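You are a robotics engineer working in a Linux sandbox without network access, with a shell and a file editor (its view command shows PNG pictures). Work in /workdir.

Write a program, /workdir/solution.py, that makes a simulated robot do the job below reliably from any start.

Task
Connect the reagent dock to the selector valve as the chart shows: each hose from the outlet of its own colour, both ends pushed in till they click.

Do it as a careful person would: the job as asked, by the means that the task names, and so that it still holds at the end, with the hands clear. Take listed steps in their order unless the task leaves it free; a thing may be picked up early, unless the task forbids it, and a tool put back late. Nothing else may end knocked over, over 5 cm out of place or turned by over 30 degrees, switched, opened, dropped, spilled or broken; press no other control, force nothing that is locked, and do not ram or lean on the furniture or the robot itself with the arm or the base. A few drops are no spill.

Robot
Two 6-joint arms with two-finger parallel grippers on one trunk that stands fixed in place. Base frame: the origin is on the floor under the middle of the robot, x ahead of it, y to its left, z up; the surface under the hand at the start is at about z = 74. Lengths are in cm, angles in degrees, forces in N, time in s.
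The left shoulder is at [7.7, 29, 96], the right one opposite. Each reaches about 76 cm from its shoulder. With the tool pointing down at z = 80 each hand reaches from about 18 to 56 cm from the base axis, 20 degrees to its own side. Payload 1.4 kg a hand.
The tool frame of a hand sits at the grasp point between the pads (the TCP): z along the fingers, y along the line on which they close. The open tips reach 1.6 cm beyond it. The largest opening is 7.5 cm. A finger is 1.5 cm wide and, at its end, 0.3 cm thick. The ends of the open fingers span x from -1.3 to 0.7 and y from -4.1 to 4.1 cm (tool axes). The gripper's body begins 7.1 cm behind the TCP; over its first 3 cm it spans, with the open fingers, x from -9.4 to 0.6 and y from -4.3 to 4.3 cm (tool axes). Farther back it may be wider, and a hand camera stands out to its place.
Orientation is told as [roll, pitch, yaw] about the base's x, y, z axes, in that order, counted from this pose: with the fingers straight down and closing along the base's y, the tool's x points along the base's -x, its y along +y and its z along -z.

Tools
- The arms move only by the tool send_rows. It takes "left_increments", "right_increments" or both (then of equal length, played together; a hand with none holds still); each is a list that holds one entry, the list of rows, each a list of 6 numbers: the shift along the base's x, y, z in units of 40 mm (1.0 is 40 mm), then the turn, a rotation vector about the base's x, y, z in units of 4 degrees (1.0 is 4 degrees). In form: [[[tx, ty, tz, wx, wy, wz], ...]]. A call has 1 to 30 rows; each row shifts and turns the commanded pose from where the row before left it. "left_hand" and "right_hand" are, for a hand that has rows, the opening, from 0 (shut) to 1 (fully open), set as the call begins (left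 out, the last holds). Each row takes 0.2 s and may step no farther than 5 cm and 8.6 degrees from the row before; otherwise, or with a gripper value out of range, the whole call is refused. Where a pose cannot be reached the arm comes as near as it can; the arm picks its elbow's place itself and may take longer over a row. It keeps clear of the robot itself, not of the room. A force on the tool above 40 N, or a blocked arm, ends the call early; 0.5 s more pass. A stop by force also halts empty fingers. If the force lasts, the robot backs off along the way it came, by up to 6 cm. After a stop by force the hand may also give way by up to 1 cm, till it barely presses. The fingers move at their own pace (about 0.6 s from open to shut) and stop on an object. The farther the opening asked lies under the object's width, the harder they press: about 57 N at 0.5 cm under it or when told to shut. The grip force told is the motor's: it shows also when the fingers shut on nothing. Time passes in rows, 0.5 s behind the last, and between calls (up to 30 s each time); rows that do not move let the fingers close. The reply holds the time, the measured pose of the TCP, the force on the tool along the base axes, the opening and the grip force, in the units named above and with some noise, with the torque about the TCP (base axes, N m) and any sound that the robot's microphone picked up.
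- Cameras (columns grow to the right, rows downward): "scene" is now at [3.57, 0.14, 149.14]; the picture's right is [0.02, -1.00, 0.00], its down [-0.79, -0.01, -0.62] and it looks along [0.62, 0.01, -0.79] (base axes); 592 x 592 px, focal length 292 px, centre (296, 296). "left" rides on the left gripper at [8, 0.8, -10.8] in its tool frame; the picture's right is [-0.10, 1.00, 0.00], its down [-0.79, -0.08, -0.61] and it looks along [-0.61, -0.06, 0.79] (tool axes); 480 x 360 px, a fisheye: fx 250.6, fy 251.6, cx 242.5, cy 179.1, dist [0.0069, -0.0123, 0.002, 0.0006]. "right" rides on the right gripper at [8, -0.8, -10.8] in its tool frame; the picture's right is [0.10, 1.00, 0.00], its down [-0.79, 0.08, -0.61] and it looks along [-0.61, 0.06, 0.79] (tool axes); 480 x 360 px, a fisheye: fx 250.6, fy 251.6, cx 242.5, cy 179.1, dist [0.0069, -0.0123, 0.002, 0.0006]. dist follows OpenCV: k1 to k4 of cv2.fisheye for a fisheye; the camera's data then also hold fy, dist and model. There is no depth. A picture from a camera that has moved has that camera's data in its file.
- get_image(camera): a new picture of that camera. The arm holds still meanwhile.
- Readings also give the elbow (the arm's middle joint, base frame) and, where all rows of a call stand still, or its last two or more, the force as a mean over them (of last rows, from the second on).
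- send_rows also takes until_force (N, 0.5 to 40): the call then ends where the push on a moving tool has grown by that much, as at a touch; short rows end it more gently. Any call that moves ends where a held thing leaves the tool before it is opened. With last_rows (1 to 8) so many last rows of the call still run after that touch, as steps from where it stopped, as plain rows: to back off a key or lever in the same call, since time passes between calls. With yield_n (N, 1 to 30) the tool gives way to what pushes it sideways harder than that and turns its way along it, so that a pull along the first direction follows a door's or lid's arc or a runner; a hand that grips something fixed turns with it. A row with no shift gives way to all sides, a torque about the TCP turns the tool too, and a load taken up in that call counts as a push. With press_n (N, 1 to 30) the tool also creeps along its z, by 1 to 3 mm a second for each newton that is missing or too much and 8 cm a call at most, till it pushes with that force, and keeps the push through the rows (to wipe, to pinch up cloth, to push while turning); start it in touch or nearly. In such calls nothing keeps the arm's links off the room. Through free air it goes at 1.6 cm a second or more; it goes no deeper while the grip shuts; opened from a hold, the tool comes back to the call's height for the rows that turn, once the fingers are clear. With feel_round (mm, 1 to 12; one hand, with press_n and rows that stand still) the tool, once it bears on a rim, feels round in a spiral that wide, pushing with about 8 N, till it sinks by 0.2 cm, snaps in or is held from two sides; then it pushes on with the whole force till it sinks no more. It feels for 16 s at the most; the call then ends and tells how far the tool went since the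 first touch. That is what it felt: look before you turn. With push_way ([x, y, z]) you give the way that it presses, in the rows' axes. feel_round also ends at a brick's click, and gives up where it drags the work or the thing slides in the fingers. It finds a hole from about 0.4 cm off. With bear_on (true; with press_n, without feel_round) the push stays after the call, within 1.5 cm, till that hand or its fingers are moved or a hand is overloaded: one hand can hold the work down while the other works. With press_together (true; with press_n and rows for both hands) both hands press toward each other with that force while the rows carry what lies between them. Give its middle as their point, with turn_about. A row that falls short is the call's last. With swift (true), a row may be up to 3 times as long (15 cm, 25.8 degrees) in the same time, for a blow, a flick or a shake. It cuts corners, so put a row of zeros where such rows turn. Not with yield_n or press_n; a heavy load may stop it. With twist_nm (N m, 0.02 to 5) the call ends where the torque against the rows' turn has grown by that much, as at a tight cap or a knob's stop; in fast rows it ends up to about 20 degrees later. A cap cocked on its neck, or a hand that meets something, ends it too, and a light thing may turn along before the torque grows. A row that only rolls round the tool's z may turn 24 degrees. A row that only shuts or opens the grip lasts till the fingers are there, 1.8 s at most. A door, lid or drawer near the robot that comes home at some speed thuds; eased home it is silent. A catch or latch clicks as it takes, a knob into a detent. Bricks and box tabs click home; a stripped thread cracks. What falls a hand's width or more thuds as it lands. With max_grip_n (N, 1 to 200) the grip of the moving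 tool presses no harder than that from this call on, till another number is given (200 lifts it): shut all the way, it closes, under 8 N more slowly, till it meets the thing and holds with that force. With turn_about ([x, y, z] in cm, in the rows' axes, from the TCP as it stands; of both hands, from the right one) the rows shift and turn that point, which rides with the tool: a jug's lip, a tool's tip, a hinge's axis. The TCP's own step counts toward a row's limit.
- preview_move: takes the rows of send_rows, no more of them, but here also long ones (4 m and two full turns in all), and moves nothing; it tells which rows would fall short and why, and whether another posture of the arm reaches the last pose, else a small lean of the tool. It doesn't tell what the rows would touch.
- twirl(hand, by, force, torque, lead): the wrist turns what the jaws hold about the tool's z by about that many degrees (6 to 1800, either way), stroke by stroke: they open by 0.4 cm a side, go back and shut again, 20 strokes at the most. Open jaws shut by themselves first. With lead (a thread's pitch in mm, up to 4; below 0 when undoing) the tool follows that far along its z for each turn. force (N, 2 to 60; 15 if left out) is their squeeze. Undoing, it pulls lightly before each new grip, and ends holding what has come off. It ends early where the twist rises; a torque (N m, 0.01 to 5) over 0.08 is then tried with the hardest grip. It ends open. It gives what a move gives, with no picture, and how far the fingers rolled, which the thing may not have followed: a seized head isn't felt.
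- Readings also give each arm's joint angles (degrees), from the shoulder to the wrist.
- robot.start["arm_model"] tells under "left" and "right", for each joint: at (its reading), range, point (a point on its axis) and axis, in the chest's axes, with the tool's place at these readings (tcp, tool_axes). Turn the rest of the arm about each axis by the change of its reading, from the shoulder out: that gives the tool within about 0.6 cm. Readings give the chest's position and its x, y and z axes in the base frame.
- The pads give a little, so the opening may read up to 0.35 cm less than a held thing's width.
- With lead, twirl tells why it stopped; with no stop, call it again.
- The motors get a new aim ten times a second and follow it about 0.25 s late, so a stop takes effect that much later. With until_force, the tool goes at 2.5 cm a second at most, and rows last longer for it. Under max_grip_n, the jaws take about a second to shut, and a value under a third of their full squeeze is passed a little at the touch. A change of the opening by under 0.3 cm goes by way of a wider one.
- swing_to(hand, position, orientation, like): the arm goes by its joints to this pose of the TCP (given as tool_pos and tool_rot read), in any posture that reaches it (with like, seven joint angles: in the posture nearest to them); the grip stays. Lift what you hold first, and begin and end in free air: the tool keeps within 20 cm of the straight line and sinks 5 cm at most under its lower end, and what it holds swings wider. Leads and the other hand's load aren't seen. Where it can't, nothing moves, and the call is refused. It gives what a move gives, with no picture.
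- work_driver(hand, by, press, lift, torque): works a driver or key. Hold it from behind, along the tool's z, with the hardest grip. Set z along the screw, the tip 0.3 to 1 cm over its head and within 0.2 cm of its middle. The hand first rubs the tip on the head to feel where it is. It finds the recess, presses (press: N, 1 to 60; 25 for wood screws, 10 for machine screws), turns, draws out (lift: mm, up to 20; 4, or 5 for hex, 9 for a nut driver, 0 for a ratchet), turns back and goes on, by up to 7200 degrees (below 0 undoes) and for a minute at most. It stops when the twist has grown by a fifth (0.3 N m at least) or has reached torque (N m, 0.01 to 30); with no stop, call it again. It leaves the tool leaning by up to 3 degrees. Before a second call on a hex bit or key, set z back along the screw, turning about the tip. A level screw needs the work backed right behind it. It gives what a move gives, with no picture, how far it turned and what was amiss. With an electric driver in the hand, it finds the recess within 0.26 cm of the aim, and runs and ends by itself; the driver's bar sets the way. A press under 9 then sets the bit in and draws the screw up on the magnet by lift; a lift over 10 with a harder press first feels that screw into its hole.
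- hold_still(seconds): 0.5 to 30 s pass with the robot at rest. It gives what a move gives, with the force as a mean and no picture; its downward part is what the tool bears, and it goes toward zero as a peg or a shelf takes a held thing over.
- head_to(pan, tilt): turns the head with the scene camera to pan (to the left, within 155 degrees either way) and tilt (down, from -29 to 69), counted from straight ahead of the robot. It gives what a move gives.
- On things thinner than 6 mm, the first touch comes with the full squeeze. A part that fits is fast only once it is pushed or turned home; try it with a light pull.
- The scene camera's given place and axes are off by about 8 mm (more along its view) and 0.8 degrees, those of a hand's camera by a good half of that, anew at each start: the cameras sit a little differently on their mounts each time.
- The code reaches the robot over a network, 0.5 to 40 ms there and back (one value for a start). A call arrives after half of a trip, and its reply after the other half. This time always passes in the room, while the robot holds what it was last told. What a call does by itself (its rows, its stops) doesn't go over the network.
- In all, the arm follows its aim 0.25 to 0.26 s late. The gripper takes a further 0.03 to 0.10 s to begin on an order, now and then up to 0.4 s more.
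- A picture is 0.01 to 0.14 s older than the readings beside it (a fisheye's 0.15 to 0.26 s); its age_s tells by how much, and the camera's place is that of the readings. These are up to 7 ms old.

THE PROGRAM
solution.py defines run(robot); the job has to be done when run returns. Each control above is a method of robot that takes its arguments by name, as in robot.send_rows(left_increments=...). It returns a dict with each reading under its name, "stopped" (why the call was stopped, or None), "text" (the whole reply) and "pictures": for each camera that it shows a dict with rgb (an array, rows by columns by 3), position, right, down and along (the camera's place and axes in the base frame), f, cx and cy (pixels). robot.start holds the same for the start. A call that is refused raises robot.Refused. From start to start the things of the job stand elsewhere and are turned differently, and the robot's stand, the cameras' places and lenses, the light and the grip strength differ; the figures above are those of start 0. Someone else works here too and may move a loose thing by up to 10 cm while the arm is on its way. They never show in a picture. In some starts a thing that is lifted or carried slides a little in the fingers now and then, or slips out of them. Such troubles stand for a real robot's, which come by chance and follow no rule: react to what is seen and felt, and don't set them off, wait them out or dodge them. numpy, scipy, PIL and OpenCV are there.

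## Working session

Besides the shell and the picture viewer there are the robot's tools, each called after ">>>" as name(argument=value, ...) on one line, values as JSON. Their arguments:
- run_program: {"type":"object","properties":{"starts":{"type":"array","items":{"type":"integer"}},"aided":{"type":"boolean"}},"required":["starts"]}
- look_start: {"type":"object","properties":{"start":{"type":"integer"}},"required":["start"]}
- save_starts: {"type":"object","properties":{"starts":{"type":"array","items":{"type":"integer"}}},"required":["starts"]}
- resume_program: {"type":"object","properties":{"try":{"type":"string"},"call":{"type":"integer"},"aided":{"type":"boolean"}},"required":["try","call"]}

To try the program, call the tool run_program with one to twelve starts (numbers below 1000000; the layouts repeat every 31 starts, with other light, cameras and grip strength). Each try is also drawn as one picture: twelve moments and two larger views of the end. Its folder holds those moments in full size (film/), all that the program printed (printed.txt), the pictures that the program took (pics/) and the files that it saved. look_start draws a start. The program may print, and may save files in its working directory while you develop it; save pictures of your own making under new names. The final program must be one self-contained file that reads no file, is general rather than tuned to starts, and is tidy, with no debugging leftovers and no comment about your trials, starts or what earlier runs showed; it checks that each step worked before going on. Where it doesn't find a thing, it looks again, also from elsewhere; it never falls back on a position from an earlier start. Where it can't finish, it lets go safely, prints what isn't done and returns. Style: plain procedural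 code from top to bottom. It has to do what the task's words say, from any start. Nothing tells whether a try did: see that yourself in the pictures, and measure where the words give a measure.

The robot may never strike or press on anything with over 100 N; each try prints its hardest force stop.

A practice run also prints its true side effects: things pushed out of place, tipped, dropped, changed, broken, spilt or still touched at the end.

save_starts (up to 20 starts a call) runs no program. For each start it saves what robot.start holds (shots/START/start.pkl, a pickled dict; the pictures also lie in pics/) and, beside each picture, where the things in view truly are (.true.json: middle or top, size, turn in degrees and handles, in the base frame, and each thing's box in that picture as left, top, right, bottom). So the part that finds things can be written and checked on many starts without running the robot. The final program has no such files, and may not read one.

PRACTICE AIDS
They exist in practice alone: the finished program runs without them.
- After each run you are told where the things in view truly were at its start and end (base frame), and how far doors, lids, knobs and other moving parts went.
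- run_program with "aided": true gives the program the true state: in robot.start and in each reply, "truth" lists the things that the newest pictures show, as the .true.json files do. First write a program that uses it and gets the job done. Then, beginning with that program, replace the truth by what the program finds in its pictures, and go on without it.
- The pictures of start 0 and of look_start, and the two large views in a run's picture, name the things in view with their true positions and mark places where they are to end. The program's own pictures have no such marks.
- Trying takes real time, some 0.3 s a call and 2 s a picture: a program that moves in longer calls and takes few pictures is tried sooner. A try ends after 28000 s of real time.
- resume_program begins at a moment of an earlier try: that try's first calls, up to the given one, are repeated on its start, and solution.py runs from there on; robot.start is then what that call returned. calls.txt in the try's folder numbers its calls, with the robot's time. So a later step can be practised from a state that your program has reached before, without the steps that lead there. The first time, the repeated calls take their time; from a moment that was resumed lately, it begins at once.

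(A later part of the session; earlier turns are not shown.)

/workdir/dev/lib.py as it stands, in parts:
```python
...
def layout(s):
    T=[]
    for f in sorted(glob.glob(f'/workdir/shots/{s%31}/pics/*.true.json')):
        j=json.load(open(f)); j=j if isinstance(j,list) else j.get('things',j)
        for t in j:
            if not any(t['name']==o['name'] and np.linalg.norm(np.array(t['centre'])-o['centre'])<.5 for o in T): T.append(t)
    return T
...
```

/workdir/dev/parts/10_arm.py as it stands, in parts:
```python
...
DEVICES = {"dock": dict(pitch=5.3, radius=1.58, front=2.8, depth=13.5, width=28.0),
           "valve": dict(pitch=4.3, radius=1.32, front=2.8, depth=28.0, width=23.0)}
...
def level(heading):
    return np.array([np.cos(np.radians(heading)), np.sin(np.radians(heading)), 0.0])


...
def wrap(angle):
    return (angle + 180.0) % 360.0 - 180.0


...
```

```bash
cd /workdir; cat dev/parts/40_act.py; cat dev/parts/dbg.py; cat dev/x3.py
```

```text
# ---------------------------------------------------------------- taking and laying down

def holds(hand):
    return 0.9 < gap(hand) < 1.5


def look_for(picture, coupling, reach):
    """Finds a lying coupling in a hand's picture, within so far of where it is expected. None if it is not there."""
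    middle = coupling["middle"]
    found = find_couplings(picture, picture["share"][coupling["colour"]], middle - reach - 5.0, middle + reach + 5.0,
                           middle[2], 0.15)
    for near in sorted(found, key=lambda near: np.linalg.norm(near["middle"] - middle)):
        if np.linalg.norm(near["middle"] - middle) < reach:
            if reach < 2.0 and abs(wrap(near["heading"] - coupling["heading"])) > 90.0:
                near["heading"] += 180.0
            fitted = fit_coupling(picture, coupling["colour"], near["middle"], near["heading"])
            dbg('  look', fitted and (fitted['middle'], round(fitted['heading'])), 'score', near['score'], near['sure'], 'agree', state['fit'][1], 'true', truth(coupling['colour'] + ' coupling', middle))  # DBG
            if fitted and (reach > 2.0 or abs(wrap(fitted["heading"] - coupling["heading"])) < 25.0):
                return dict(coupling, **fitted)
    return None


def finger_room(picture, coupling, side):
    """How far from the coupling's axis a finger may come down on this side without taking in a neighbour."""
    along, across = np.mgrid[-1.6:1.5:0.2, 0.9:2.25:0.1]
    places = (coupling["middle"] - 0.4 * UP + along[..., None] * level(coupling["heading"])
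              + side * across[..., None] * level(coupling["heading"] + 90.0))
    others = sum(sample(picture["share"][colour], to_pixels(picture, places))
                 for colour in COLOURS if colour != coupling["colour"])
    taken = across[0][(others > 0.5).sum(0) > 1]
    return float(np.clip(taken.min() - 0.55, 1.0, 1.6)) if len(taken) else 1.6


def sight_coupling(coupling, grip):
    """Looks at a lying coupling from a little above and behind, where the fingers do not hide it."""
    hand = grip["hand"]
    place, axes, out = grip_pose(coupling, grip)
    back = -unit(axes[:, 0] * [1, 1, 0])
    view = place + 7.0 * out + grip["tilt"] / 9.0 * back
    if np.linalg.norm(tool_pose(hand)[0] - view) > 15.0:
        sweep_to(hand, view + (CLEAR - view[2]) * UP, axes, **{hand + "_hand": 0.45})
    for further in (0.0, 2.5):
        go(hand, view + further * (out + back), axes, rest=3)
        picture = photo(hand)
        seen = look_for(picture, coupling, 5.0)
        if seen:
            return seen, picture
    raise Trouble("the %s coupling is not where it was" % coupling["colour"])


def take(coupling, grip):
    """Pinches a lying coupling. Returns the coupling as it lies in the shut fingers."""
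    hand, colour = grip["hand"], coupling["colour"]
    seen, picture = sight_coupling(coupling, grip)
    if abs(wrap(seen["heading"] - coupling["heading"])) > 12.0:
        coupling = dict(coupling, heading=seen["heading"])
        if not can_grip(coupling, grip):
            state["notes"].append(coupling)
            raise Trouble("the %s coupling does not lie as it seemed to" % colour)
        if abs(wrap(seen["heading"] - heading_of(tool_pose(hand)[1][:, 0]) - 180.0 * grip["flip"])) > 35.0:
            go(hand, tool_pose(hand)[0] + (CLEAR - tool_pose(hand)[0][2]) * UP, tool_pose(hand)[1], rest=0)
            sweep_to(hand, tool_pose(hand)[0], grip_pose(coupling, grip)[1])
            seen, picture = sight_coupling(coupling, grip)
    for attempt in range(3):
        rooms = [finger_room(picture, seen, side) for side in (1.0, -1.0)]
        aside = (rooms[0] - rooms[1]) / 2.0 * level(seen["heading"] + 90.0)
        dbg('  rooms', rooms)  # DBG
        place, axes, out = grip_pose(seen, grip)
        go(hand, place + aside + 4.0 * out, axes, rest=0, **{hand + "_hand": sum(rooms) / 7.5})
        settle(hand, place + aside + 2.3 * out, axes, 0.35)
        seen = look_for(photo(hand), seen, 1.9) or seen
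        place, axes, out = grip_pose(seen, grip)
        place = place + aside + (0.9 * np.tan(np.radians(abs(grip["lean"]))) - 0.15) * out
        if np.linalg.norm(np.cross(place - tool_pose(hand)[0], out)) > min(rooms) - RADIUS - 0.1:
            settle(hand, place + 1.9 * out, axes, 0.25)
        touch_down(hand, place, axes, out)
        play({hand: []}, 2)
        there = look_for(photo(hand), seen, 1.9)
        off = grip_pose(there or seen, grip)[0] + aside - tool_pose(hand)[0]
        height, along, across = -off @ out, abs(off @ level(seen["heading"])), abs(off @ axes[:, 1])
        dbg('  off', height, along, across, bool(there))  # DBG
        if (height < 0.75 + 0.03 * abs(grip["lean"]) + 0.3 * attempt and across < 0.8
                and along < (0.45 if grip["tilt"] == GRIP_TILT else 0.8) and (there or attempt)):
            break
        go(hand, tool_pose(hand)[0] + 3.0 * out, axes, rest=0)
        if height > 2.0 or attempt == 2:
            state["notes"].append(dict(coupling, bumps=coupling.get("bumps", 0) + (height > 2.0)))
            raise Trouble("the fingers do not get down round the %s coupling" % colour)
        seen, picture = sight_coupling(there or seen, grip)
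    play({hand: []}, 5, **{hand + "_hand": 0.0})
    seen = look_for(photo(hand), dict(there or seen, middle=(there or seen)["middle"] + aside), 1.9) if holds(hand) else None
    dbg('  gap', gap(hand))  # DBG
    if not seen:
        raise Trouble("the fingers did not get the %s coupling" % colour)
    return seen


def lay_down(hand, grip, spot, hold):
    """Lays the held coupling, whose middle is at hold (tool axes), on the table and lets go."""
    _, axes, out = grip_pose(spot, grip)
    place = spot["middle"] - axes @ hold
    go(hand, place + 2.5 * UP, axes, step=2.5, rest=0)
    touch_down(hand, place, axes, UP)
    play({hand: []}, 3, **{hand + "_hand": 0.36})
    go(hand, tool_pose(hand)[0] + 4.0 * out, axes, step=2.0, rest=0)


def shift(coupling, grip, spot):
    """Draws a coupling that lies badly to a better spot."""
    hand = grip["hand"]
    seen = take(coupling, grip)
    place, axes = tool_pose(hand)
    go(hand, place + 2.5 * UP, axes, step=1.5, rest=0)
    spot = dict(spot, middle=spot["middle"] + seen["middle"] - coupling["middle"])
    lay_down(hand, grip, spot, axes.T @ (seen["middle"] - place))


# ---------------------------------------------------------------- plugging

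def nose_place(hand, nose):
    place, axes = tool_pose(hand)
    return place + axes @ nose


def sight_port(hand, device, index, yaw, nose):
    """Brings the nose just over a port, looking ever closer. Returns the port and the tilt as the hand has them."""
    ports, tilt = ports_of(device) + device.setdefault("bias", {}).get(hand, 0.0), np.eye(3)
    sweep_to(hand, *plug_pose(ports[index] - 8.0 * level(yaw) + 8.0 * UP, yaw, nose, tilt, GRIP_TILT - 82.0))
    for back, rise, dip in ((5.5, 6.0, 8.0), (6.5, 8.0, 14.0), (4.0, 6.5, 18.0)):
        go(hand, *plug_pose(ports[index] - back * level(yaw) + rise * UP, yaw, nose, tilt, GRIP_TILT - 90.0 + dip), rest=3)
        seen = locate_ports(photo(hand), device, ports, tilt, 1.0)
        dbg('  wide', seen and (seen[0][index], turn_vector(seen[1])), state.get('fit', [0, 0])[:2])  # DBG
        if seen:
            break
    else:
        raise Trouble("the ports of the %s cannot be made out" % device["name"])
    ports, tilt = seen
    device["bias"][hand] = ports[index] - ports_of(device)[index]
    for back, rise, scope in ((2.5, 3.5, 0.35), (0.7, 1.7, 0.15)):
        settle(hand, *plug_pose(ports[index] - back * level(yaw) + rise * UP, yaw, nose, tilt), 0.15 * back + 0.1)
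        seen = locate_ports(photo(hand), device, ports, tilt, scope)
        dbg('  near', seen and (seen[0][index], turn_vector(seen[1])), state.get('fit', [0, 0])[:2], 'nose', nose_place(hand, nose), 'true', truth(state['colour'] + ' coupling', ports[index]))  # DBG
        if seen:
            ports, tilt = seen
    return ports[index], tilt


def feel_for_hole(hand, port, yaw, nose, tilt):
    """Slides the nose forward over the place of a port under a light push. True once it has dropped in."""
    ahead, side = level(yaw), level(yaw + 90.0)
    start = port - 0.75 * ahead
    go(hand, *plug_pose(nose_place(hand, nose) * [1, 1, 0] + (port[2] + 0.9) * UP, yaw, nose, tilt), step=1.0, rest=0)
    settle(hand, *plug_pose(start + 0.5 * UP, yaw, nose, tilt), 0.3)
    q, lead, top = posture(hand), np.zeros(2), -np.inf
    for step, along in enumerate(np.r_[0.0, np.arange(0.0, 1.7, 0.2), 1.6, 1.6]):
        place = start + (along + lead[0]) * ahead + lead[1] * side - 0.1 * UP
        wanted, _ = inverse(hand, *plug_pose(place, yaw, nose, tilt), q)
        aim, push = with_lead(hand, q, [wanted])[0], push_lead(hand, wanted, -4.0 * UP, nose)
        play({hand: [aim + push] if step else [aim + 0.3 * push, aim + 0.65 * push, aim + push]}, 1)
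        q, off = wanted, nose_place(hand, nose) - start
        lead = np.clip(lead + 0.6 * np.array([along - off @ ahead, -off @ side]), [-0.3, -0.8], [1.5, 0.8])
        top = max(top, off[2])
        dbg('    feel', along, np.array([off @ ahead - .75, off @ side, off[2]]), truth(state['colour'] + ' coupling', port), lead)  # DBG
        if off[2] < top - 0.22 or along - off @ ahead > 1.0:
            return True
        if off @ ahead > 1.35:
            break
    return False


def push_home(hand, yaw, nose, tilt):
    """Pushes the coupling down its port till it clicks, and takes the push off again."""
    place, axes = plug_pose(nose_place(hand, nose), yaw, nose, tilt)
    q, _ = inverse(hand, place, axes, posture(hand))
    push = push_lead(hand, q, -11.0 * UP, nose)
    led, led_axes, _ = forward(hand, q + push)
    push *= min(1.0, 9.5 / np.linalg.norm(led - place), 17.0 / np.linalg.norm(turn_vector(led_axes @ axes.T)))
    play({hand: [q + part * push for part in (0.6, 0.8, 1.0)]}, 1)
    for force in (21.0, 28.0):
        if not state["clicked"]:
            take_reply(state["robot"].send_rows(**{hand + "_increments": [[[0.0] * 6] * 8]},
                                                press_n=force, push_way=[0.0, 0.0, -1.0]))
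            dbg('    push', nose_place(hand, nose), state['reading'][hand + '_force'], truth(state['colour'] + ' coupling', place), extra())  # DBG
            if state["reading"]["stopped"]:
                break
    while not state["reading"]["stopped"]:
        # A stop at a touch takes the whole push off: the commanded pose comes to lie where the tool is.
        take_reply(state["robot"].send_rows(**{hand + "_increments": [[[0.0, 0.0, -0.1, 0.0, 0.0, 0.0]] * 10]},
                                            until_force=0.5))
    state[hand]["aim"] = posture(hand)
    dbg('    ease', nose_place(hand, nose), state['reading'][hand + '_force'], truth(state['colour'] + ' coupling', place))  # DBG


def let_go(hand):
    """Opens the fingers and backs them away from a plugged coupling."""
    play({hand: []}, 3, **{hand + "_hand": 0.36})
    place, axes = tool_pose(hand)
    go(hand, place - 6.0 * axes[:, 2] + UP, axes, step=2.0, rest=0)


def plug(coupling, grip, name):
    """Takes a coupling from the table and pushes it into its port till it clicks."""
    hand, colour, device = grip["hand"], coupling["colour"], state["devices"][name]
    index, yaw = device["port"][colour], plug_yaw(hand, name, colour)
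    seen = take(coupling, grip)
    place, axes = tool_pose(hand)
    along = np.array([np.cos(np.radians(GRIP_TILT)), 0.0, np.sin(np.radians(GRIP_TILT))])
    nose = axes.T @ (seen["middle"] + (BODY / 2 + NOSE) * level(seen["heading"]) - place)
    dbg('  held', axes.T @ (seen['middle'] - place), 'ahead', (seen['middle'] - place) @ level(seen['heading']), 'below', (place - seen['middle'])[2], 'nose', nose, 'gap', gap(hand))  # DBG
    if not 0.25 < (nose - FINGERTIP) @ along - NOSE < 1.5:
        raise Trouble("the %s coupling sits badly in the fingers" % colour)
    toward = unit((ports_of(device)[index] - place) * [0, 1, 0])
    lifted = place + (CLEAR - place[2]) * UP + 2.0 * toward
    go(hand, place + 3.0 * UP, axes, step=1.5, rest=0)
    go(hand, lifted, axes, rest=0)
    arm, state["clicked"] = state[hand], False
    across = np.array([level(yaw), level(yaw + 90.0)])
    for offsets in ((0.0, 0.27, -0.27), (0.0, -0.5, 0.5, -0.2, 0.2)):
        port, tilt = sight_port(hand, device, index, yaw, nose)
        for offset in offsets:
            if not holds(hand):
                raise Trouble("the %s coupling has slipped out" % colour)
            if feel_for_hole(hand, port + (arm["port_miss"] + [0.0, offset]) @ across, yaw, nose, tilt):
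                miss = across @ (nose_place(hand, nose) - port)
                push_home(hand, yaw, nose, tilt)
            if state["clicked"]:
                arm["plugged"] += 1
                arm["port_miss"] += (np.clip(miss, -0.7, 0.7) - arm["port_miss"]) / (arm["plugged"] + 0.3)
                dbg('  plugged', miss, arm['port_miss'])  # DBG
                state["open"][colour].remove(name)
                let_go(hand)
                return
        go(hand, *plug_pose(nose_place(hand, nose) + 3.0 * UP, yaw, nose, tilt), step=1.5)
    raise Trouble("the %s coupling did not click into the %s" % (colour, name))


def recover(hand, coupling, picture):
    """After a failed step: lays down what the hand still holds, and opens it."""
    place, axes = tool_pose(hand)
    if holds(hand) and place[2] > TABLE + 4.0:
        go(hand, place + max(CLEAR - place[2], 0.0) * UP, axes, rest=0)
        for spot in free_spots(coupling, picture):
            grip = dict(hand=hand, tilt=GRIP_TILT, flip=False, lean=0.0)
            if can_grip(spot, grip):
                down, down_axes, _ = grip_pose(spot, grip)
                sweep_to(hand, down + (CLEAR - down[2]) * UP, down_axes)
                lay_down(hand, grip, spot, down_axes.T @ (spot["middle"] - down))
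                return
    play({hand: [posture(hand)]}, 3, **{hand + "_hand": 0.4})


# ---------------------------------------------------------------- the job

def get_ready():
    """Learns where the hands' cameras really sit, and takes both hands aside."""
    for hand in HANDS:
        state[hand] = build_arm(state["robot"].start, hand)
    unknown = list(HANDS)
    for pitch in (-65.0, -50.0, -35.0):
        play({hand: line_to(hand, np.array([42.0, 22.0 * SIDE[hand], 110.0]), tool_axes(0, pitch, 0), posture(hand))
              for hand in HANDS}, 4, left_hand=0.0, right_hand=0.0)
        backgrounds = {hand: photo(hand) for hand in unknown}
        play({hand: [] for hand in HANDS}, 6, left_hand=1.0, right_hand=1.0)
        for hand, background in backgrounds.items():
            moved = camera_shift(hand, background)
            dbg('camera shift', hand, moved)  # DBG
            if moved is not None:
                state[hand]["camera_shift"] = moved
                unknown.remove(hand)
        if not unknown:
            break
    play({hand: line_to(hand, PARK[hand], tool_axes(0, PARK_PITCH, 0), posture(hand)) for hand in HANDS}, 2,
         left_hand=0.45, right_hand=0.45)


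def survey():
    """Finds the dock, the valve and each colour's two ports. False if it cannot."""
    for pan, tilt in ((0, 52), (8, 44), (-8, 58), (16, 50), (-16, 50)):
        take_reply(state["robot"].head_to(pan=pan, tilt=tilt))
        picture = photo("scene")
        dock, valve = find_device(picture, "dock"), find_device(picture, "valve")
        if dock and valve:
            dock["port"], valve["port"] = outlet_colours(picture, dock), read_chart(picture, dock)
            dbg('survey', dock, valve)  # DBG
            if dock["port"] and valve["port"]:
                state["devices"] = dict(dock=dock, valve=valve)
                return True
    return False


def connect_one():
    """Looks at the table and does the next step. False if it sees nothing that it could do."""
    picture = photo("scene")
    for step in next_steps(picture):
        coupling, name, grip = step["coupling"], step["name"], step["grip"]
        moving = None if grip else plan_shift(coupling, name, picture)
        dbg('STEP', coupling['colour'], name, coupling['middle'], coupling['heading'], grip, moving and (moving[0], moving[1]['middle'], moving[1]['heading']), 'true', truth(coupling['colour'] + ' coupling', coupling['middle']))  # DBG
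        state['colour'] = coupling['colour']  # DBG
        if not grip and not moving:
            continue
        hand = (grip or moving[0])["hand"]
        try:
            if grip:
                plug(coupling, grip, name)
            else:
                shift(coupling, *moving)
        except Trouble as trouble:
            print("Trying again:", trouble)
            dbg('TROUBLE', trouble)  # DBG
            state["failures"][coupling["colour"]] += 1
            recover(hand, coupling, picture)
        park(hand)
        dump()  # DBG
        return True
    return False


def run(robot):
    robot = Spy(robot)  # DBG
    state.update(robot=robot, reading=robot.start, clicked=False, notes=[], failures=dict.fromkeys(COLOURS, 0),
                 open={colour: list(DEVICES) for colour in COLOURS})
    try:  # DBG
        work()  # DBG
    finally:  # DBG
        dbg('END', state['open'], state['failures']); dump()  # DBG


def work():  # DBG
    get_ready()
    if not survey():
        print("Not done: the dock, the valve or the chart could not be made out.")
        return
    for _ in range(STEPS):
        if not any(state["open"].values()) or not connect_one():
            break
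    photo('scene')  # DBG
    for colour, names in state["open"].items():
        for name in names:
            print("Not done: the %s hose is not in the %s." % (colour, name))

import pickle as _pk, time as _tm, os as _os
LOG = []
REPLAY = None
_T0 = _tm.time()
def dbg(*a):
    with open('dbg.txt', 'a') as f:
        with np.printoptions(precision=2, suppress=True, linewidth=250):
            print('%4d %5.0f %6.1f' % (len(LOG)-1, _tm.time()-_T0, state.get('reading', {}).get('t', 0)), *[round(float(x),2) if isinstance(x,(float,np.floating)) else x for x in a], file=f)
class Spy:
    def __init__(s, robot):
        s.r = robot; s.Refused = robot.Refused; s.old = []
        if REPLAY: s.old = _pk.load(open('/workdir/%s/log.pkl' % REPLAY[0], 'rb'))[:REPLAY[1]+1]
        s.start = s.old[0][2] if s.old else robot.start
        LOG.append(('start', {}, s.start)); s.truth = s.start.get('truth', [])
    def __getattr__(s, name):
        def call(**kw):
            if len(LOG) < len(s.old):
                n, kw, r = s.old[len(LOG)]
                assert n == name, (n, name, len(LOG))
            else:
                r = getattr(s.r, name)(**kw)
            LOG.append((name, kw, r)); s.truth = r.get('truth', [])
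            return r
        return call
def truth(name, near):
    ts = sorted([t for t in state['robot'].truth if t['name']==name], key=lambda t: np.linalg.norm(np.array(t['centre'])-near))
    return (ts[0]['centre'], ts[0]['yaw'], ts[0]['tilt']) if ts else None
def dump(): _pk.dump(LOG, open('log.pkl', 'wb'))
def extra(): return [l for l in state['reading']['text'].split('\n') if not l.startswith(('left_','right_','left j','right j','chest','head','t:'))]
REPLAY=('runs/029_start18',26)
def tr(name): return [(t['centre'],t.get('yaw'),t.get('tilt'),t.get('foot_top_z'),t.get('corners')) for t in state['robot'].truth if name in t['name']]
def work():
    get_ready(); survey()
    h='left'; d=state['devices']['dock']; f=level(d['facing']); s=level(d['facing']+90)
    A=tool_axes(0,-8,d['facing'])
    ports=ports_of(d)
    sweep_to(h,ports[1]+3*f-2*s+12*UP,A,left_hand=5.0/7.5)
    go(h,ports[1]+3*f-2*s+10*UP,A,rest=3)
    seen=locate_ports(photo(h),d,ports,np.eye(3),1.0); dbg(seen,ports); ports,tilt=seen
    settle(h,ports[0]+5*f+4.5*UP,A)
    seen=locate_ports(photo(h),d,ports,tilt,.35); dbg(seen)
    if seen: ports,tilt=seen
    s=unit(ports[0]-ports[4]); n=tilt@UP; f=np.cross(s,n)
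    A=np.array([f,s,n]).T@tool_axes(0,-3,0)
    p=ports[0]+5*f+1.6*n+.15*s
    settle(h,p+1.3*n,A,.15); photo(h)
    for a in (.7,.2,-.3,-.8,-1.3):
        go(h,p+a*n,A,rest=2,free=False); dbg(a,tool_pose(h)[0]-p,state['reading']['left_force'])
    photo(h)
    play({h:[]},5,left_hand=0.0); photo(h); dbg(tool_pose(h)[0]-p,gap(h),state['reading']['left_finger_force'])
    if gap(h)<3: return
    q=posture(h); p0=tool_pose(h)[0]
    def log(*a): dbg(*a,tool_pose(h)[0]-p0,state['reading'][h+'_tool_rot'],state['reading'][h+'_force'],gap(h),tr('dock')[0][:4],tr('purple coupling')[0][:2])
    A0=tool_pose(h)[1]; pivot=p0-22.6*s
    last=[q]
    def lead(F,rise,ang,rest=1):
        R=turn([0,0,-ang]); w,_=inverse(h,pivot+R@(p0-pivot)+rise*UP,R@turn(np.degrees(max(rise-.9,0)/23)*f)@A0,q)
        a=with_lead(h,last[0],[w])[0]; dbg('   dq',w-last[0]); last[0]=w
        play({h:[a+push_lead(h,w,F*UP,np.array([0,0,1.4]))]},rest); log(F,rise,ang)
        return (tool_pose(h)[0]-p0)[2]
    for F,rise in ((6,.3),(11,.6),(15,.9)): lead(F,rise,0,0)
    for k in range(12):
        rise+=.25; F+=.8
        if lead(F,rise,0)>1.45: break
    F+=(rise-1.8)/.35; rise=1.8
    for ang in (1.5,3,5,7,9,10.5):
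        F+=.6*(1.8-lead(F,rise,ang))/.35
    for part in (.85,.7,.5,.25,0): lead(F*part,rise*part,ang,0)
    play({h:[]},3,left_hand=5.0/7.5); go(h,tool_pose(h)[0]+5*UP,tool_pose(h)[1]); photo(h); park(h); photo('scene'); dbg(tr('purple'))
```

```bash
cd /workdir; ls runs | tail -40; cat dev/sm.sh; cat dev/lib.py; cat dev/pk.py; cat dev/tr.py; ls shots | head -50; ls dev
```

```text
016_start16
016_start18
016_start2
016_start4
016_start6
016_start7
016_start8
016_start9
017_start0
018_start0
018_start1
018_start11
018_start4
019_start1
020_start1
021_start0
021_start1
021_start11
021_start4
022_start12
022_start13
022_start16
022_start18
022_start22
022_start24
022_start26
022_start4
022_start6
022_start7
022_start8
022_start9
023_start18
024_start18
025_start18
026_start18
027_start18
028_start18
029_start18
030_start18
031_start18
#!/bin/bash
# short log
for d in "$@"; do echo == $d; grep -E "STEP|TROUBLE|held|END|shift|refused" runs/$d/dbg.txt | sed -E "s/'hand': //; s/'tilt': //; s/'flip': //; s/'lean': //; s/, 'cost'[^}]*//; s/array//g; s/np.float64//g; s/([0-9]\.[0-9][0-9])[0-9]+/\1/g; s/ +/ /g; s/ahead/a/; s/below/b/; s/nose.*gap/g/; s/held \[[^]]*\]/held/" | cut -c1-190; done
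import pickle,sys,glob,os
for _f in sorted(glob.glob('/workdir/dev/parts/[0-9]*.py')): exec(compile(open(_f).read(),_f,'exec'))
np.set_printoptions(precision=2,suppress=True,linewidth=220)
def load(d):
    L=pickle.load(open(f'/workdir/runs/{d}/log.pkl','rb'))
    state.update(reading=L[0][2],clicked=False,notes=[])
    if 'arm_model' in L[0][2]:
        for h in HANDS: state[h]=build_arm(L[0][2],h)
    return L
import json
def layout(s):
    T=[]
    for f in sorted(glob.glob(f'/workdir/shots/{s%31}/pics/*.true.json')):
        j=json.load(open(f)); j=j if isinstance(j,list) else j.get('things',j)
        for t in j:
            if not any(t['name']==o['name'] and np.linalg.norm(np.array(t['centre'])-o['centre'])<.5 for o in T): T.append(t)
    return T
class Fake:
    def __init__(s,pic): s.pic=pic
    def get_image(s,camera): return {'pictures':{camera:s.pic}}
def pics(L):
    for i,(n,k,r) in enumerate(L):
        if 'left_tool_pos' in r: state['reading']=r
        if n=='get_image':
            state['robot']=Fake(r['pictures'][k['camera']]); yield i,k['camera']
def draw(p,sc=2,g=.7):
    a=cv2.resize((255*(p['rgb'][...,::-1]/255.)**g).astype(np.uint8),None,fx=sc,fy=sc,interpolation=cv2.INTER_CUBIC)
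    if 'fit' in state:
        for q,k in zip(*state['fit'][3:]): cv2.circle(a,tuple(int(v) for v in (q+.5)*sc),1,(0,255,255) if k else (0,0,255),-1)
    return a
def sheet(ims,cols,f='/workdir/v/a.png'):
    ims=list(ims)
    while len(ims)%cols: ims.append(0*ims[0])
    cv2.imwrite(f,np.vstack([np.hstack(ims[i:i+cols]) for i in range(0,len(ims),cols)]))
def dbg(*a): pass
def truth(*a): return None
# pk.py cols scale run:call ...   montage of logged pictures
import sys,pickle,cv2,numpy as np
cols,sc=int(sys.argv[1]),float(sys.argv[2]); ims=[]; C={}
for a in sys.argv[3:]:
    if ':' in a: d,a=a.split(':')
    if d not in C: C={d:pickle.load(open(f'/workdir/runs/{d}/log.pkl','rb'))}
    i=int(a)
    while C[d][i][0]!='get_image': i-=1
    n,k,r=C[d][i]; im=r['pictures'][k['camera']]['rgb'][...,::-1]
    if k['camera']=='scene': im=cv2.resize(im[215:455,116:436],(480,360),interpolation=cv2.INTER_CUBIC)
    im=cv2.resize((255*(im/255.)**.7).astype(np.uint8),None,fx=sc,fy=sc,interpolation=cv2.INTER_CUBIC)
    cv2.putText(im,f'{d[4:]} {i} {k["camera"]}',(4,14),0,.5,(0,255,255),1); ims.append(im)
while len(ims)%cols: ims.append(0*ims[0])
cv2.imwrite('/workdir/v/a.png',np.vstack([np.hstack(ims[i:i+cols]) for i in range(0,len(ims),cols)]))
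# tr.py run from to : calls with pose, force, device truth
import sys,pickle,numpy as np
np.set_printoptions(precision=1,suppress=True,linewidth=200)
L=pickle.load(open(f'/workdir/runs/{sys.argv[1]}/log.pkl','rb'))
if len(sys.argv)==2:
    last={}
    for i,(n,k,r) in enumerate(L):
        for t in r.get('truth',[]):
            if 'dock' in t['name'] or 'valve' in t['name']:
                v=np.r_[t['centre'][:2],t['yaw']/3]
                if t['name'] not in last or np.abs(v-last[t['name']]).max()>.6: print(f"{i}:{t['name'][-5:]}{t['centre'][:2]}{t['yaw']:.0f}",end=' '); last[t['name']]=v
        if r.get('stopped') and 'changed' not in r['stopped']: print(f"[{i} {r['stopped'][15:75].split('):')[0][-11:]} {r['stopped'].split('): ')[1].replace('the force on the tool passed its limit at','')[:14]}]",end=' ')
    print()
else:
    for i in range(int(sys.argv[2]),int(sys.argv[3])+1):
        n,k,r=L[i]
        if n=='send_rows':
            h='left' if 'left_increments' in k else 'right'
            print(i,h[0],len(k[h+'_increments'][0]),np.array(r[h+'_tool_pos']),np.array(r[h+'_tool_rot']),np.array(r[h+'_force']),r[h+'_finger_gap'],(r['stopped'] or '')[11:60])
        else: print(i,n,k.get('camera',''))
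0
1
10
11
12
13
14
15
16
17
18
19
2
20
21
22
23
24
25
26
27
28
29
3
30
4
5
6
7
8
9
base0.py
cam.py
col.py
e1.py
e2.py
e3.py
e4.py
e5.py
ehead.py
feel.py
kin.py
lay.py
lib.py
mk.sh
mont.py
parts
pk.py
reach.py
sm.sh
t1.py
t10.py
t11.py
t12.py
t13.py
t2.py
t3.py
t4.py
t5.py
t6.py
t7.py
t8.py
t9.py
tr.py
x1.py
x2.py
x3.py
```

View /workdir/start0/pics/000_scene.png

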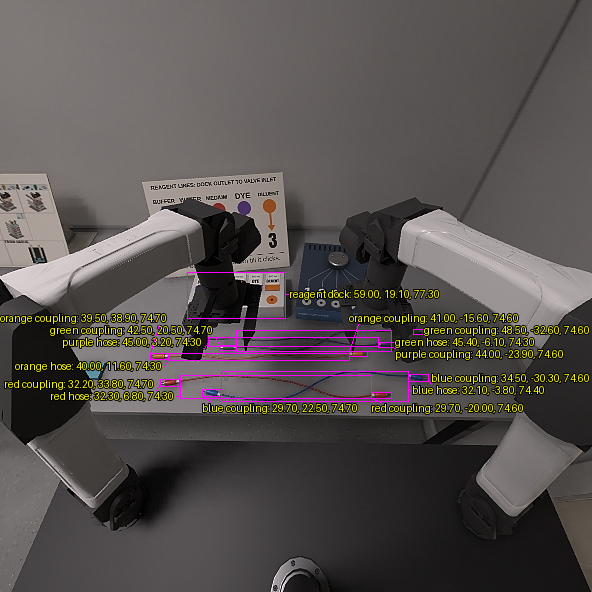

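```bash
cd /workdir; dev/sm.sh 022_start9 022_start26 022_start24 | cut -c1-170 | head -120
```

```text
== 022_start9
 5 12 5.7 camera shift left [ 0.74 -0.04 -0.84]
 6 15 5.7 camera shift right [ 0.5 0.01 -0.75]
 10 30 9.7 STEP purple dock [43.65 35.25 74.7 ] 90.0 None ({'left', 0.0, False, -20.0}, ([35.4, 43.2, 74.7]), 91.77) true ([42.2, 34.5, 74.7], 2.0, 90)
 34 88 43.5 STEP green dock [40.4 36. 74.7] 87.22 {'left', 27.0, False, 0.0} None true ([38.8, 35.3, 74.7], 1.0, 89)
 47 110 61.8 held a 0.37 b 1.35 g 1.18
 76 198 101.5 STEP green valve [ 40.4 -10.75 74.7 ] -100.81 {'right', 27.0, False, 8.0} None true ([38.6, -11.8, 74.6], 167.0, 90)
 90 226 120.3 held a 1.02 b 0.99 g 1.23
 117 318 155.0 STEP purple dock [36.4 39.75 74.7 ] 114.38 {'left', 27.0, False, -8.0} None true ([34.8, 39.1, 74.7], 27.0, 89)
 131 346 172.0 held a 0.52 b 0.99 g 1.24
 155 428 204.3 STEP purple valve [ 45.65 -11.75 74.7 ] -93.16 None None true ([43.9, -12.7, 74.6], -6.0, 90)
 155 428 204.3 STEP orange dock [39.4 42.75 74.7 ] 84.21 {'left', 27.0, False, 0.0} None true ([38.0, 41.9, 74.7], -3.0, 90)
 170 455 224.4 held a 0.37 b 0.71 g 1.19
 196 523 259.8 STEP purple valve [ 45.65 -11.75 74.7 ] -92.94 None None true ([43.9, -12.7, 74.6], -6.0, 90)
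 196 523 259.8 STEP orange valve [ 35.15 -10. 74.7 ] -122.48 {'left', 27.0, False, 0.0} None true ([33.1, -11.0, 74.6], -35.0, 90)
 211 556 280.2 held a 0.72 b 0.59 g 1.22
 237 655 313.5 STEP purple valve [ 45.65 -11.75 74.7 ] -93.13 None None true ([43.9, -12.7, 74.6], -6.0, 90)
 237 655 313.5 STEP blue dock [38.4 50. 74.7] 80.57 {'left', 27.0, False, 21.0} None true ([37.1, 48.9, 74.7], -7.0, 89)
 250 677 330.4 held a 0.38 b 1.43 g 1.16
 278 774 369.1 STEP purple valve [ 45.65 -11.75 74.7 ] -92.61 None None true ([43.9, -12.7, 74.6], -6.0, 90)
 278 774 369.1 STEP blue valve [32.4 -1.25 74.7 ] -114.7 {'left', 27.0, False, 0.0} None true ([30.5, -2.2, 74.6], 154.0, 90)
 292 797 387.3 held a 0.69 b 0.63 g 1.21
 319 888 423.4 STEP purple valve [ 45.65 -11.75 74.7 ] -93.34 None None true ([43.9, -12.7, 74.6], -6.0, 90)
 319 888 423.4 STEP red dock [32.65 42.25 74.7 ] 82.83 {'left', 27.0, False, 0.0} None true ([31.2, 41.4, 74.7], -6.0, 90)
 333 920 441.7 held a 0.45 b 0.8 g 1.17
 360 991 478.6 STEP purple valve [ 45.65 -11.75 74.7 ] -92.68 None None true ([43.9, -12.7, 74.6], -6.0, 90)
 360 991 478.6 STEP red valve [26.4 -8.75 74.7 ] -127.89 {'left', 27.0, False, 0.0} None true ([24.3, -9.6, 74.6], 140.0, 90)
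 374 1013 497.1 held a 0.62 b 0.73 g 1.19
 400 1114 531.5 STEP purple valve [ 45.65 -11.75 74.7 ] -93.17 None None true ([43.9, -12.7, 74.6], -6.0, 90)
 401 1116 531.5 END {'blue': [], 'green': [], 'red': [], 'purple': ['valve'], 'orange': []} {'blue': 0, 'green': 0, 'red': 0, 'purple': 0, 'orange': 0}
== 022_start26
 5 12 6.0 camera shift left [ 0.64 0.01 -0.34]
 6 14 6.0 camera shift right [ 0.68 0.28 -0.55]
 10 28 9.9 STEP green valve [ 44.3 -25.5 74.7] -83.1 {'right', 27.0, False, 0.0} None true ([43.8, -24.2, 74.7], 7.0, 92)
 24 67 31.1 held a 0.69 b 1.26 g 1.2
 51 162 69.1 STEP green dock [43.8 26. 74.7] 93.44 {'left', 27.0, False, 0.0} None true ([43.1, 27.2, 74.6], -177.0, 90)
 66 191 90.0 held a 0.33 b 1.02 g 1.2
 132 405 162.4 TROUBLE the arm was stopped: stopped in row 4 (left hand): the arm was blocked; the commanded pose is now the measured one
 144 467 181.7 STEP green dock [39.3 25.25 74.7 ] 136.05 {'left', 27.0, False, -15.0} None true ([38.6, 26.3, 75.0], -173.0, 75)
 159 499 200.3 held a 0.55 b 1.12 g 1.25
 178 563 223.2 TROUBLE the arm was stopped: stopped in row 4 (left hand): the arm was blocked; the commanded pose is now the measured one
 189 622 241.3 STEP green dock [41.3 26.25 74.7 ] 152.61 None ({'left', 0.0, False, 0.0}, ([36.8, 22.8, 74.7]), 151.03) true ([40.4, 27.3, 74.7], -119.0, 90)
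 214 696 270.6 STEP green dock [36.05 21.75 74.7 ] 173.07 {'left', 27.0, False, 0.0} None true ([35.3, 22.8, 74.9], -142.0, 81)
 229 732 290.7 held a 0.42 b 0.79 g 1.24
 257 833 326.1 STEP orange valve [ 44.3 -36. 74.7] -80.29 {'right', 27.0, False, 0.0} None true ([43.8, -34.4, 74.6], 5.0, 90)
 273 867 346.1 held a 0.49 b 0.91 g 1.22
 300 958 381.0 STEP orange dock [41.3 17. 74.7] 89.37 {'left', 27.0, False, 0.0} None true ([40.9, 18.2, 74.6], 178.0, 90)
 315 986 400.6 held a 0.2 b 0.67 g 1.18
 344 1052 434.2 TROUBLE the arm was stopped: stopped in row 4 (left hand): the arm was blocked; the commanded pose is now the measured one
 356 1154 455.6 STEP orange dock [39.3 21.5 74.7] 22.44 None ({'left', 0.0, True, 0.0}, ([37.8, 24.8, 74.7]), 54.12) true ([38.8, 22.5, 74.6], 112.0, 90)
 393 1187 499.9 TROUBLE the fingers do not get down round the orange coupling
 398 1198 506.0 STEP orange dock [39.3 21.5 74.7] 22.44 None ({'left', 0.0, True, 0.0}, ([37.8, 24.8, 74.7]), 54.12) true ([38.8, 22.5, 74.6], 112.0, 90)
 426 1239 543.2 STEP orange dock [39.8 24.75 74.7 ] 24.3 None ({'left', 0.0, True, 0.0}, ([37.8, 26.8, 74.7]), 53.16) true ([39.2, 25.7, 74.6], 115.0, 90)
 450 1263 573.4 TROUBLE the fingers do not get down round the orange coupling
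 455 1269 579.3 STEP purple valve [ 32.8 -28.5 74.7] -116.73 {'right', 27.0, False, 0.0} None true ([32.6, -27.2, 74.6], 156.0, 90)
 469 1285 597.2 held a 0.74 b 0.92 g 1.2
 495 1352 631.8 STEP purple dock [51.05 21. 74.7 ] 89.22 None None true ([50.8, 22.1, 74.8], -168.0, 85)
 495 1352 631.8 STEP blue dock [32.8 40.5 74.7] 127.96 {'left', 27.0, False, 0.0} None true ([32.0, 41.5, 74.6], -143.0, 90)
 509 1372 649.9 held a 0.3 b 0.9 g 1.18
 540 1446 686.5 TROUBLE the arm was stopped: stopped in row 4 (left hand): the arm was blocked; the commanded pose is now the measured one
 552 1490 705.0 STEP purple dock [51.3 21.5 74.7] 93.21 None None true ([50.9, 22.3, 74.8], -154.0, 82)
 552 1490 705.0 STEP blue dock [35.8 40. 74.7] 161.03 {'left', 27.0, False, 0.0} None true ([34.9, 40.9, 74.7], 71.0, 90)
 566 1505 721.6 held a 0.31 b 0.91 g 1.2
 586 1550 746.2 TROUBLE the arm was stopped: stopped in row 4 (left hand): the arm was blocked; the commanded pose is now the measured one
 598 1588 763.7 STEP purple dock [51.05 21.5 74.7 ] 92.69 None None true ([50.9, 22.4, 74.8], -155.0, 82)
 598 1588 763.7 STEP blue dock [33.8 40.5 74.7] 177.49 {'left', 27.0, False, 0.0} None true ([33.0, 41.2, 74.7], 88.0, 90)
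 612 1610 780.9 held a 0.3 b 0.98 g 1.18
 633 1664 806.2 TROUBLE the arm was stopped: stopped in row 4 (left hand): the arm was blocked; the commanded pose is now the measured one
 645 1714 823.7 STEP purple dock [51.05 21.5 74.7 ] 91.88 None None true ([50.9, 22.4, 74.8], -154.0, 81)
 645 1714 823.7 STEP red valve [ 30.8 -24.75 74.7 ] -88.87 {'right', 27.0, False, 0.0} None true ([30.6, -23.4, 74.6], -2.0, 90)
 658 1731 841.1 held a 0.58 b 1.09 g 1.21
 712 1906 904.5 STEP purple dock [51.05 21.5 74.7 ] 92.92 None None true ([50.9, 22.3, 74.8], -152.0, 81)
 712 1906 904.5 STEP red dock [31.3 28.25 74.7 ] 116.41 {'left', 27.0, False, 0.0} None true ([30.7, 29.4, 74.6], -155.0, 90)
 726 1923 923.0 held a 0.1 b 0.91 g 1.24
 726 1923 923.0 TROUBLE the red coupling sits badly in the fingers
 731 1932 930.3 STEP purple dock [51.3 21.5 74.7] 93.05 None None true ([50.9, 22.3, 74.8], -152.0, 81)
 731 1932 930.3 STEP red dock [31.05 28.25 74.7 ] 119.76 {'left', 27.0, False, 0.0} None true ([30.5, 29.3, 74.6], -152.0, 90)
 744 1949 946.9 held a 0.46 b 0.89 g 1.18
 763 2013 970.8 TROUBLE the arm was stopped: stopped in row 4 (left hand): the arm was blocked; the commanded pose is now the measured one
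 775 2047 989.0 STEP purple dock [51.3 21.75 74.7 ] 94.39 None None true ([50.9, 22.6, 74.8], -153.0, 81)
 775 2047 989.0 STEP red dock [34.55 29.25 74.7 ] 161.86 {'left', 27.0, False, 0.0} None true ([33.7, 30.2, 74.7], 72.0, 90)
 789 2063 1006.3 held a 0.6 b 0.82 g 1.22
 808 2121 1029.0 TROUBLE the arm was stopped: stopped in row 4 (left hand): the arm was blocked; the commanded pose is now the measured one
 820 2150 1047.0 STEP purple dock [51.3 21.5 74.7] 91.47 None None true ([50.9, 22.6, 74.8], -158.0, 83)
 820 2150 1047.0 STEP orange dock [46.3 25.5 74.7] -35.41 None None true ([45.7, 26.3, 74.9], 28.0, 99)
 820 2150 1047.0 STEP red dock [34.55 26. 74.7 ] 175.06 {'left', 27.0, False, 0.0} None true ([33.7, 26.9, 74.7], 85.0, 90)
 834 2167 1064.0 held a 0.34 b 0.93 g 1.24
 855 2236 1088.6 TROUBLE the arm was stopped: stopped in row 4 (left hand): the arm was blocked; the commanded pose is now the measured one
 867 2268 1106.2 STEP purple dock [51.3 21.75 74.7 ] 90.22 None None true ([51.0, 22.7, 74.8], -158.0, 82)
 867 2269 1106.2 STEP orange dock [46.3 25.5 74.7] -35.0 None None true ([45.7, 26.3, 74.9], 28.0, 99)
 867 2269 1106.2 STEP red dock [34.55 27.75 74.7 ] 169.55 {'left', 27.0, False, 0.0} None true ([33.8, 28.8, 74.7], 80.0, 90)
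 881 2286 1123.7 held a 0.55 b 0.86 g 1.22
 900 2355 1146.5 TROUBLE the arm was stopped: stopped in row 4 (left hand): the arm was blocked; the commanded pose is now the measured one
 912 2400 1164.3 STEP purple dock [51.3 21.75 74.7 ] 89.42 None None true ([51.0, 22.7, 74.8], -160.0, 83)
 912 2400 1164.3 STEP orange dock [46.3 25.5 74.7] 145.5 None None true ([45.7, 26.3, 74.9], 28.0, 99)
 912 2400 1164.3 STEP red dock [34.8 30. 74.7] 169.64 {'left', 27.0, False, 0.0} None true ([33.9, 31.1, 74.7], 80.0, 90)
 926 2418 1181.6 held a 0.78 b 0.75 g 1.21
 947 2490 1206.7 TROUBLE the arm was stopped: stopped in row 4 (left hand): the arm was blocked; the commanded pose is now the measured one
 959 2530 1224.1 STEP purple dock [51.3 21.75 74.7 ] 90.02 None None true ([51.0, 22.7, 74.8], -159.0, 83)
 959 2530 1224.1 STEP orange dock [46.3 25.5 74.7] -38.06 None None true ([45.7, 26.3, 74.9], 28.0, 99)
 959 2530 1224.1 STEP blue dock [32.8 37.75 74.7 ] -142.52 {'left', 27.0, False, 0.0} None true ([32.1, 38.4, 74.7], 128.0, 90)
 973 2549 1241.2 held a 0.48 b 1.05 g 1.21
 994 2604 1267.1 TROUBLE the arm was stopped: stopped in row 4 (left hand): the arm was blocked; the commanded pose is now the measured one
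1005 2639 1283.6 STEP purple dock [51.3 21.75 74.7 ] 88.28 None None true ([51.1, 22.7, 74.8], -164.0, 83)
1005 2640 1283.6 STEP orange dock [47.05 25.75 74.7 ] -35.3 None None true ([46.4, 26.7, 74.6], -124.0, 90)
1005 2640 1283.6 STEP blue dock [33.05 34.5 74.7 ] -122.32 {'left', 27.0, False, 0.0} None true ([32.4, 35.2, 74.7], 148.0, 90)
1019 2657 1300.9 held a 0.35 b 1.17 g 1.21
1040 2704 1326.2 TROUBLE the arm was stopped: stopped in row 4 (left hand): the arm was blocked; the commanded pose is now the measured one
1052 2746 1343.8 STEP purple dock [51.3 21.75 74.7 ] 89.23 None None true ([51.0, 22.7, 74.8], -163.0, 83)
1052 2746 1343.8 STEP orange dock [49.8 26.5 74.7] -41.24 None None true ([49.0, 27.4, 74.6], -123.0, 90)
1052 2746 1343.8 STEP blue dock [33.55 28.5 74.7 ] -97.09 {'left', 27.0, False, 0.0} None true ([33.0, 29.1, 74.8], -166.0, 84)
1065 2766 1361.2 held a 0.49 b 1.03 g 1.25
1084 2812 1385.0 TROUBLE the arm was stopped: stopped in row 4 (left hand): the arm was blocked; the commanded pose is now the measured one
1095 2852 1404.5 STEP orange dock [49.8 25.75 74.7 ] 103.99 None ({'left', 27.0, True, 10.0}, ([42.8, 28.8, 74.7]), 103.11) true ([49.5, 26.6, 74.6], -154.0, 90)
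1100 2867 1416.1 TROUBLE the arm was stopped: stopped in row 4 (left hand): the force on the tool passed its limit at 43 N (the readings are from after the stop); the com
1105 2879 1424.8 STEP purple dock [51.3 21.75 74.7 ] 88.67 None None true ([51.0, 22.7, 74.8], -162.0, 83)
1105 2879 1424.8 STEP orange dock [50.55 26.25 74.7 ] -65.75 None None true ([49.8, 27.0, 74.8], 21.0, 97)
1105 2879 1424.8 STEP red dock [35.05 31.5 74.7 ] -177.64 {'left', 27.0, False, 0.0} None true ([34.3, 32.4, 74.7], 91.0, 90)
1142 2939 1463.5 held a -0.05 b 2.9 g 1.16
1142 2939 1463.5 TROUBLE the red coupling sits badly in the fingers
```

```bash
cd /workdir; cat > dev/lay2.py <<'E'
exec(open('/workdir/dev/lib.py').read())
for s in range(31):
    T=layout(s)
    D={}
    for t in T:
        if 'dock' in t['name']: D['dock']=t
        if 'valve' in t['name']: D['valve']=t
    out=[]
    for t in T:
        if 'coupling' in t['name']:
            c=np.array(t['centre'])
            for n,d in D.items():
                f=level(d['yaw']); sd=level(d['yaw']+90)
                dep=DEVICES[n]['depth']; w=DEVICES[n]['width']
                a=(c-d['centre'])@f+dep/2; b=(c-d['centre'])@sd
                g=max(-a,abs(b)-w/2)
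                if g<4.5: out.append(f"{t['name'][:3]} {n[0]} a{a:.1f} b{abs(b)-w/2:.1f}{'L' if b>0 else 'R'} h{wrap(t['yaw']-d['yaw']):.0f} z{c[2]:.1f}")
    print(s,{n:(d['centre'][:2],d['yaw']) for n,d in D.items()},out, sum('coupling' in t['name'] for t in T))
E
python3 dev/lay2.py
```

```text
0 {'dock': ([59.0, 19.1], -88.0)} ['gre d a4.8 b2.4R h90 z74.7', 'gre d a58.1 b-1.7R h83 z74.6', 'pur d a49.2 b2.5R h86 z74.6'] 10
1 {'dock': ([58.6, 21.4], -87.0)} ['gre d a-2.9 b0.3R h88 z74.7', 'gre d a51.6 b3.2R h87 z74.6', 'pur d a49.8 b-0.3R h87 z74.6', 'ora d a57.6 b4.5R h-93 z74.7'] 10
2 {'dock': ([52.8, 16.1], -96.0)} ['blu d a43.0 b4.1R h95 z74.6', 'gre d a-0.9 b0.9R h97 z74.7', 'gre d a53.4 b-4.8R h96 z74.6', 'pur d a-3.3 b-2.3R h97 z74.7', 'pur d a51.0 b-8.0R h96 z74.6', 'ora d a50.9 b0.4R h95 z74.6'] 10
3 {'dock': ([52.6, 18.0], -86.0)} ['gre d a4.3 b-0.0R h87 z74.7', 'gre d a58.0 b-1.8R h85 z74.6', 'pur d a47.2 b2.7R h79 z74.6'] 10
4 {'dock': ([52.7, 29.8], -86.0)} ['gre d a54.4 b0.1R h-89 z74.7', 'pur d a43.6 b1.9R h-89 z74.7'] 10
5 {'dock': ([52.3, 14.9], -93.0)} ['blu d a48.0 b4.2R h93 z74.6', 'gre d a8.0 b-0.0R h96 z74.7', 'gre d a61.6 b-7.8R h96 z74.6', 'red d a57.9 b3.7R h102 z74.6', 'pur d a-1.9 b-1.9R h93 z74.7', 'pur d a52.3 b-3.7R h104 z74.6', 'ora d a-1.9 b1.8R h93 z74.7', 'ora d a52.5 b-0.4R h92 z74.6'] 10
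6 {'dock': ([52.9, 24.4], -96.0)} ['blu d a48.4 b2.6R h96 z74.6', 'gre d a5.8 b2.3R h106 z74.7', 'gre d a58.3 b-12.1R h99 z74.6', 'red d a55.8 b2.2R h103 z74.6', 'pur d a-4.4 b-1.2R h106 z74.7', 'pur d a49.6 b-6.7R h98 z74.6', 'ora d a49.1 b-0.9R h96 z74.6'] 10
7 {'dock': ([53.7, 29.6], -86.0)} ['gre d a2.7 b-0.8R h89 z74.7', 'gre d a57.1 b1.0R h88 z74.6', 'pur d a39.3 b-4.8R h98 z74.6'] 10
8 {'dock': ([58.2, 19.0], -85.0)} ['gre d a4.7 b1.1R h80 z74.7', 'pur d a-2.9 b-4.1R h85 z74.7', 'pur d a51.3 b0.9R h85 z74.6', 'ora d a39.4 b2.5R h85 z74.6'] 10
9 {'dock': ([52.0, 25.6], -91.0)} ['gre d a-2.7 b-0.6R h92 z74.7', 'gre d a51.9 b-1.6R h91 z74.6', 'pur d a-2.0 b-4.0R h93 z74.7', 'pur d a52.5 b-6.3R h92 z74.6', 'ora d a45.2 b3.6R h87 z74.6'] 10
10 {'dock': ([57.8, 30.1], -88.0)} ['gre d a3.7 b-1.1R h89 z74.7', 'gre d a58.2 b0.9R h88 z74.6', 'pur d a41.0 b-1.5R h84 z74.6'] 10
11 {'dock': ([53.3, 25.4], -88.0)} ['gre d a-3.7 b0.1R h89 z74.7', 'gre d a50.9 b2.1R h88 z74.6', 'pur d a44.2 b-1.7R h88 z74.6'] 10
12 {'dock': ([58.7, 19.4], -92.0)} ['gre d a1.2 b0.1R h100 z74.7', 'gre d a54.9 b-8.2R h97 z74.6', 'pur d a-0.5 b-3.5R h92 z74.7', 'pur d a54.0 b-3.7R h94 z74.6'] 10
13 {'dock': ([51.6, 30.5], -90.0)} ['gre d a1.7 b-0.1R h92 z74.7', 'gre d a56.2 b-2.5R h93 z74.6', 'pur d a42.5 b-5.7R h85 z74.6', 'ora d a42.4 b4.0R h132 z74.7'] 10
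14 {'dock': ([58.1, 20.2], -89.0)} ['gre d a-3.6 b0.1R h90 z74.7', 'gre d a51.0 b1.1R h89 z74.6', 'pur d a42.0 b-1.0R h85 z74.6'] 10
15 {'dock': ([53.3, 13.8], -85.0)} ['gre d a48.4 b4.2R h85 z74.6', 'pur d a39.1 b1.8R h79 z74.6'] 10
16 {'dock': ([52.4, 26.5], -92.0)} ['gre d a5.8 b-0.3R h91 z74.7', 'gre d a58.6 b-10.6R h100 z74.6', 'ora d a-1.0 b3.2R h92 z74.7', 'ora d a53.6 b3.1R h90 z74.6'] 10
17 {'dock': ([53.9, 24.3], -91.0)} ['gre d a-4.0 b1.3R h92 z74.7', 'gre d a50.6 b0.3R h91 z74.6', 'pur d a-1.8 b-3.7R h92 z74.7', 'pur d a52.7 b-4.7R h91 z74.6'] 10
18 {'dock': ([53.2, 24.8], -85.0)} ['gre d a3.7 b-0.9R h84 z74.7', 'pur d a40.2 b-0.2R h78 z74.6'] 10
19 {'dock': ([57.4, 15.8], -94.0)} ['gre d a2.8 b1.4R h96 z74.7', 'gre d a57.1 b-3.1R h95 z74.6', 'pur d a-3.8 b-1.4R h94 z74.7', 'pur d a50.6 b-4.7R h94 z74.6', 'ora d a50.3 b-0.4R h95 z74.6'] 10
20 {'dock': ([52.9, 20.8], -86.0)} ['gre d a-3.7 b-0.6R h87 z74.7', 'gre d a50.8 b3.2R h86 z74.6', 'pur d a-1.3 b-3.9R h87 z74.7', 'pur d a53.1 b-0.2R h86 z74.6'] 10
21 {'dock': ([52.3, 23.6], -88.0)} ['gre d a37.6 b2.6R h82 z74.6', 'red d a59.0 b3.3R h87 z74.6', 'pur d a41.0 b-1.3R h-114 z74.7', 'ora d a-1.9 b3.2R h95 z74.7'] 10
22 {'dock': ([53.5, 24.2], -86.0)} ['blu d a35.8 b-1.6R h86 z74.6', 'gre d a0.7 b-1.7R h68 z74.7', 'gre d a53.7 b2.4R h83 z74.6', 'pur d a3.0 b-3.1R h88 z74.7', 'pur d a57.5 b-2.4R h90 z74.6'] 10
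23 {'dock': ([58.2, 20.4], -85.0)} ['gre d a-4.4 b-0.5R h86 z74.6', 'gre d a50.0 b4.2R h85 z74.6', 'pur d a-3.3 b-3.9R h91 z74.7', 'pur d a51.3 b-4.2R h90 z74.6', 'ora d a-1.6 b1.6R h80 z74.7'] 10
24 {'dock': ([58.4, 29.2], -94.0)} ['gre d a4.6 b1.9R h87 z74.7', 'red d a48.1 b0.5R h123 z74.6', 'pur d a-1.1 b-3.1R h94 z74.7', 'pur d a53.3 b-6.6R h94 z74.6', 'ora d a56.4 b0.3R h98 z74.6'] 10
25 {'dock': ([52.4, 25.1], -92.0)} ['gre d a2.8 b0.8R h99 z74.7', 'gre d a56.8 b-6.4R h98 z74.6', 'pur d a49.6 b-6.1R h96 z74.6', 'ora d a49.3 b2.7R h92 z74.6'] 10
26 {'dock': ([58.5, 21.4], -92.0)} ['blu d a47.2 b-0.2R h122 z75.1', 'gre d a-1.6 b1.0R h93 z74.7', 'gre d a52.8 b-0.9R h99 z74.7', 'pur d a6.7 b-2.6R h105 z74.7', 'ora d a8.8 b3.6R h93 z74.7', 'ora d a63.0 b-1.3R h96 z74.6'] 10
27 {'dock': ([58.4, 17.7], -88.0)} ['gre d a48.2 b2.1R h88 z74.6', 'pur d a4.1 b-2.1R h82 z74.7', 'ora d a33.3 b3.8R h109 z74.7'] 10
28 {'dock': ([53.2, 26.6], -89.0)} ['gre d a-0.3 b-1.1R h85 z74.7', 'gre d a53.9 b4.3R h85 z74.6', 'pur d a42.4 b-2.8R h91 z74.6', 'ora d a43.3 b0.2R h103 z74.7'] 10
29 {} [] 10
30 {'dock': ([58.3, 30.3], -88.0)} ['blu d a57.3 b-2.4R h94 z74.6', 'gre d a1.9 b-0.1R h-90 z74.6', 'gre d a55.7 b4.3R h-95 z74.7', 'pur d a43.7 b-1.6R h90 z74.6'] 10
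```

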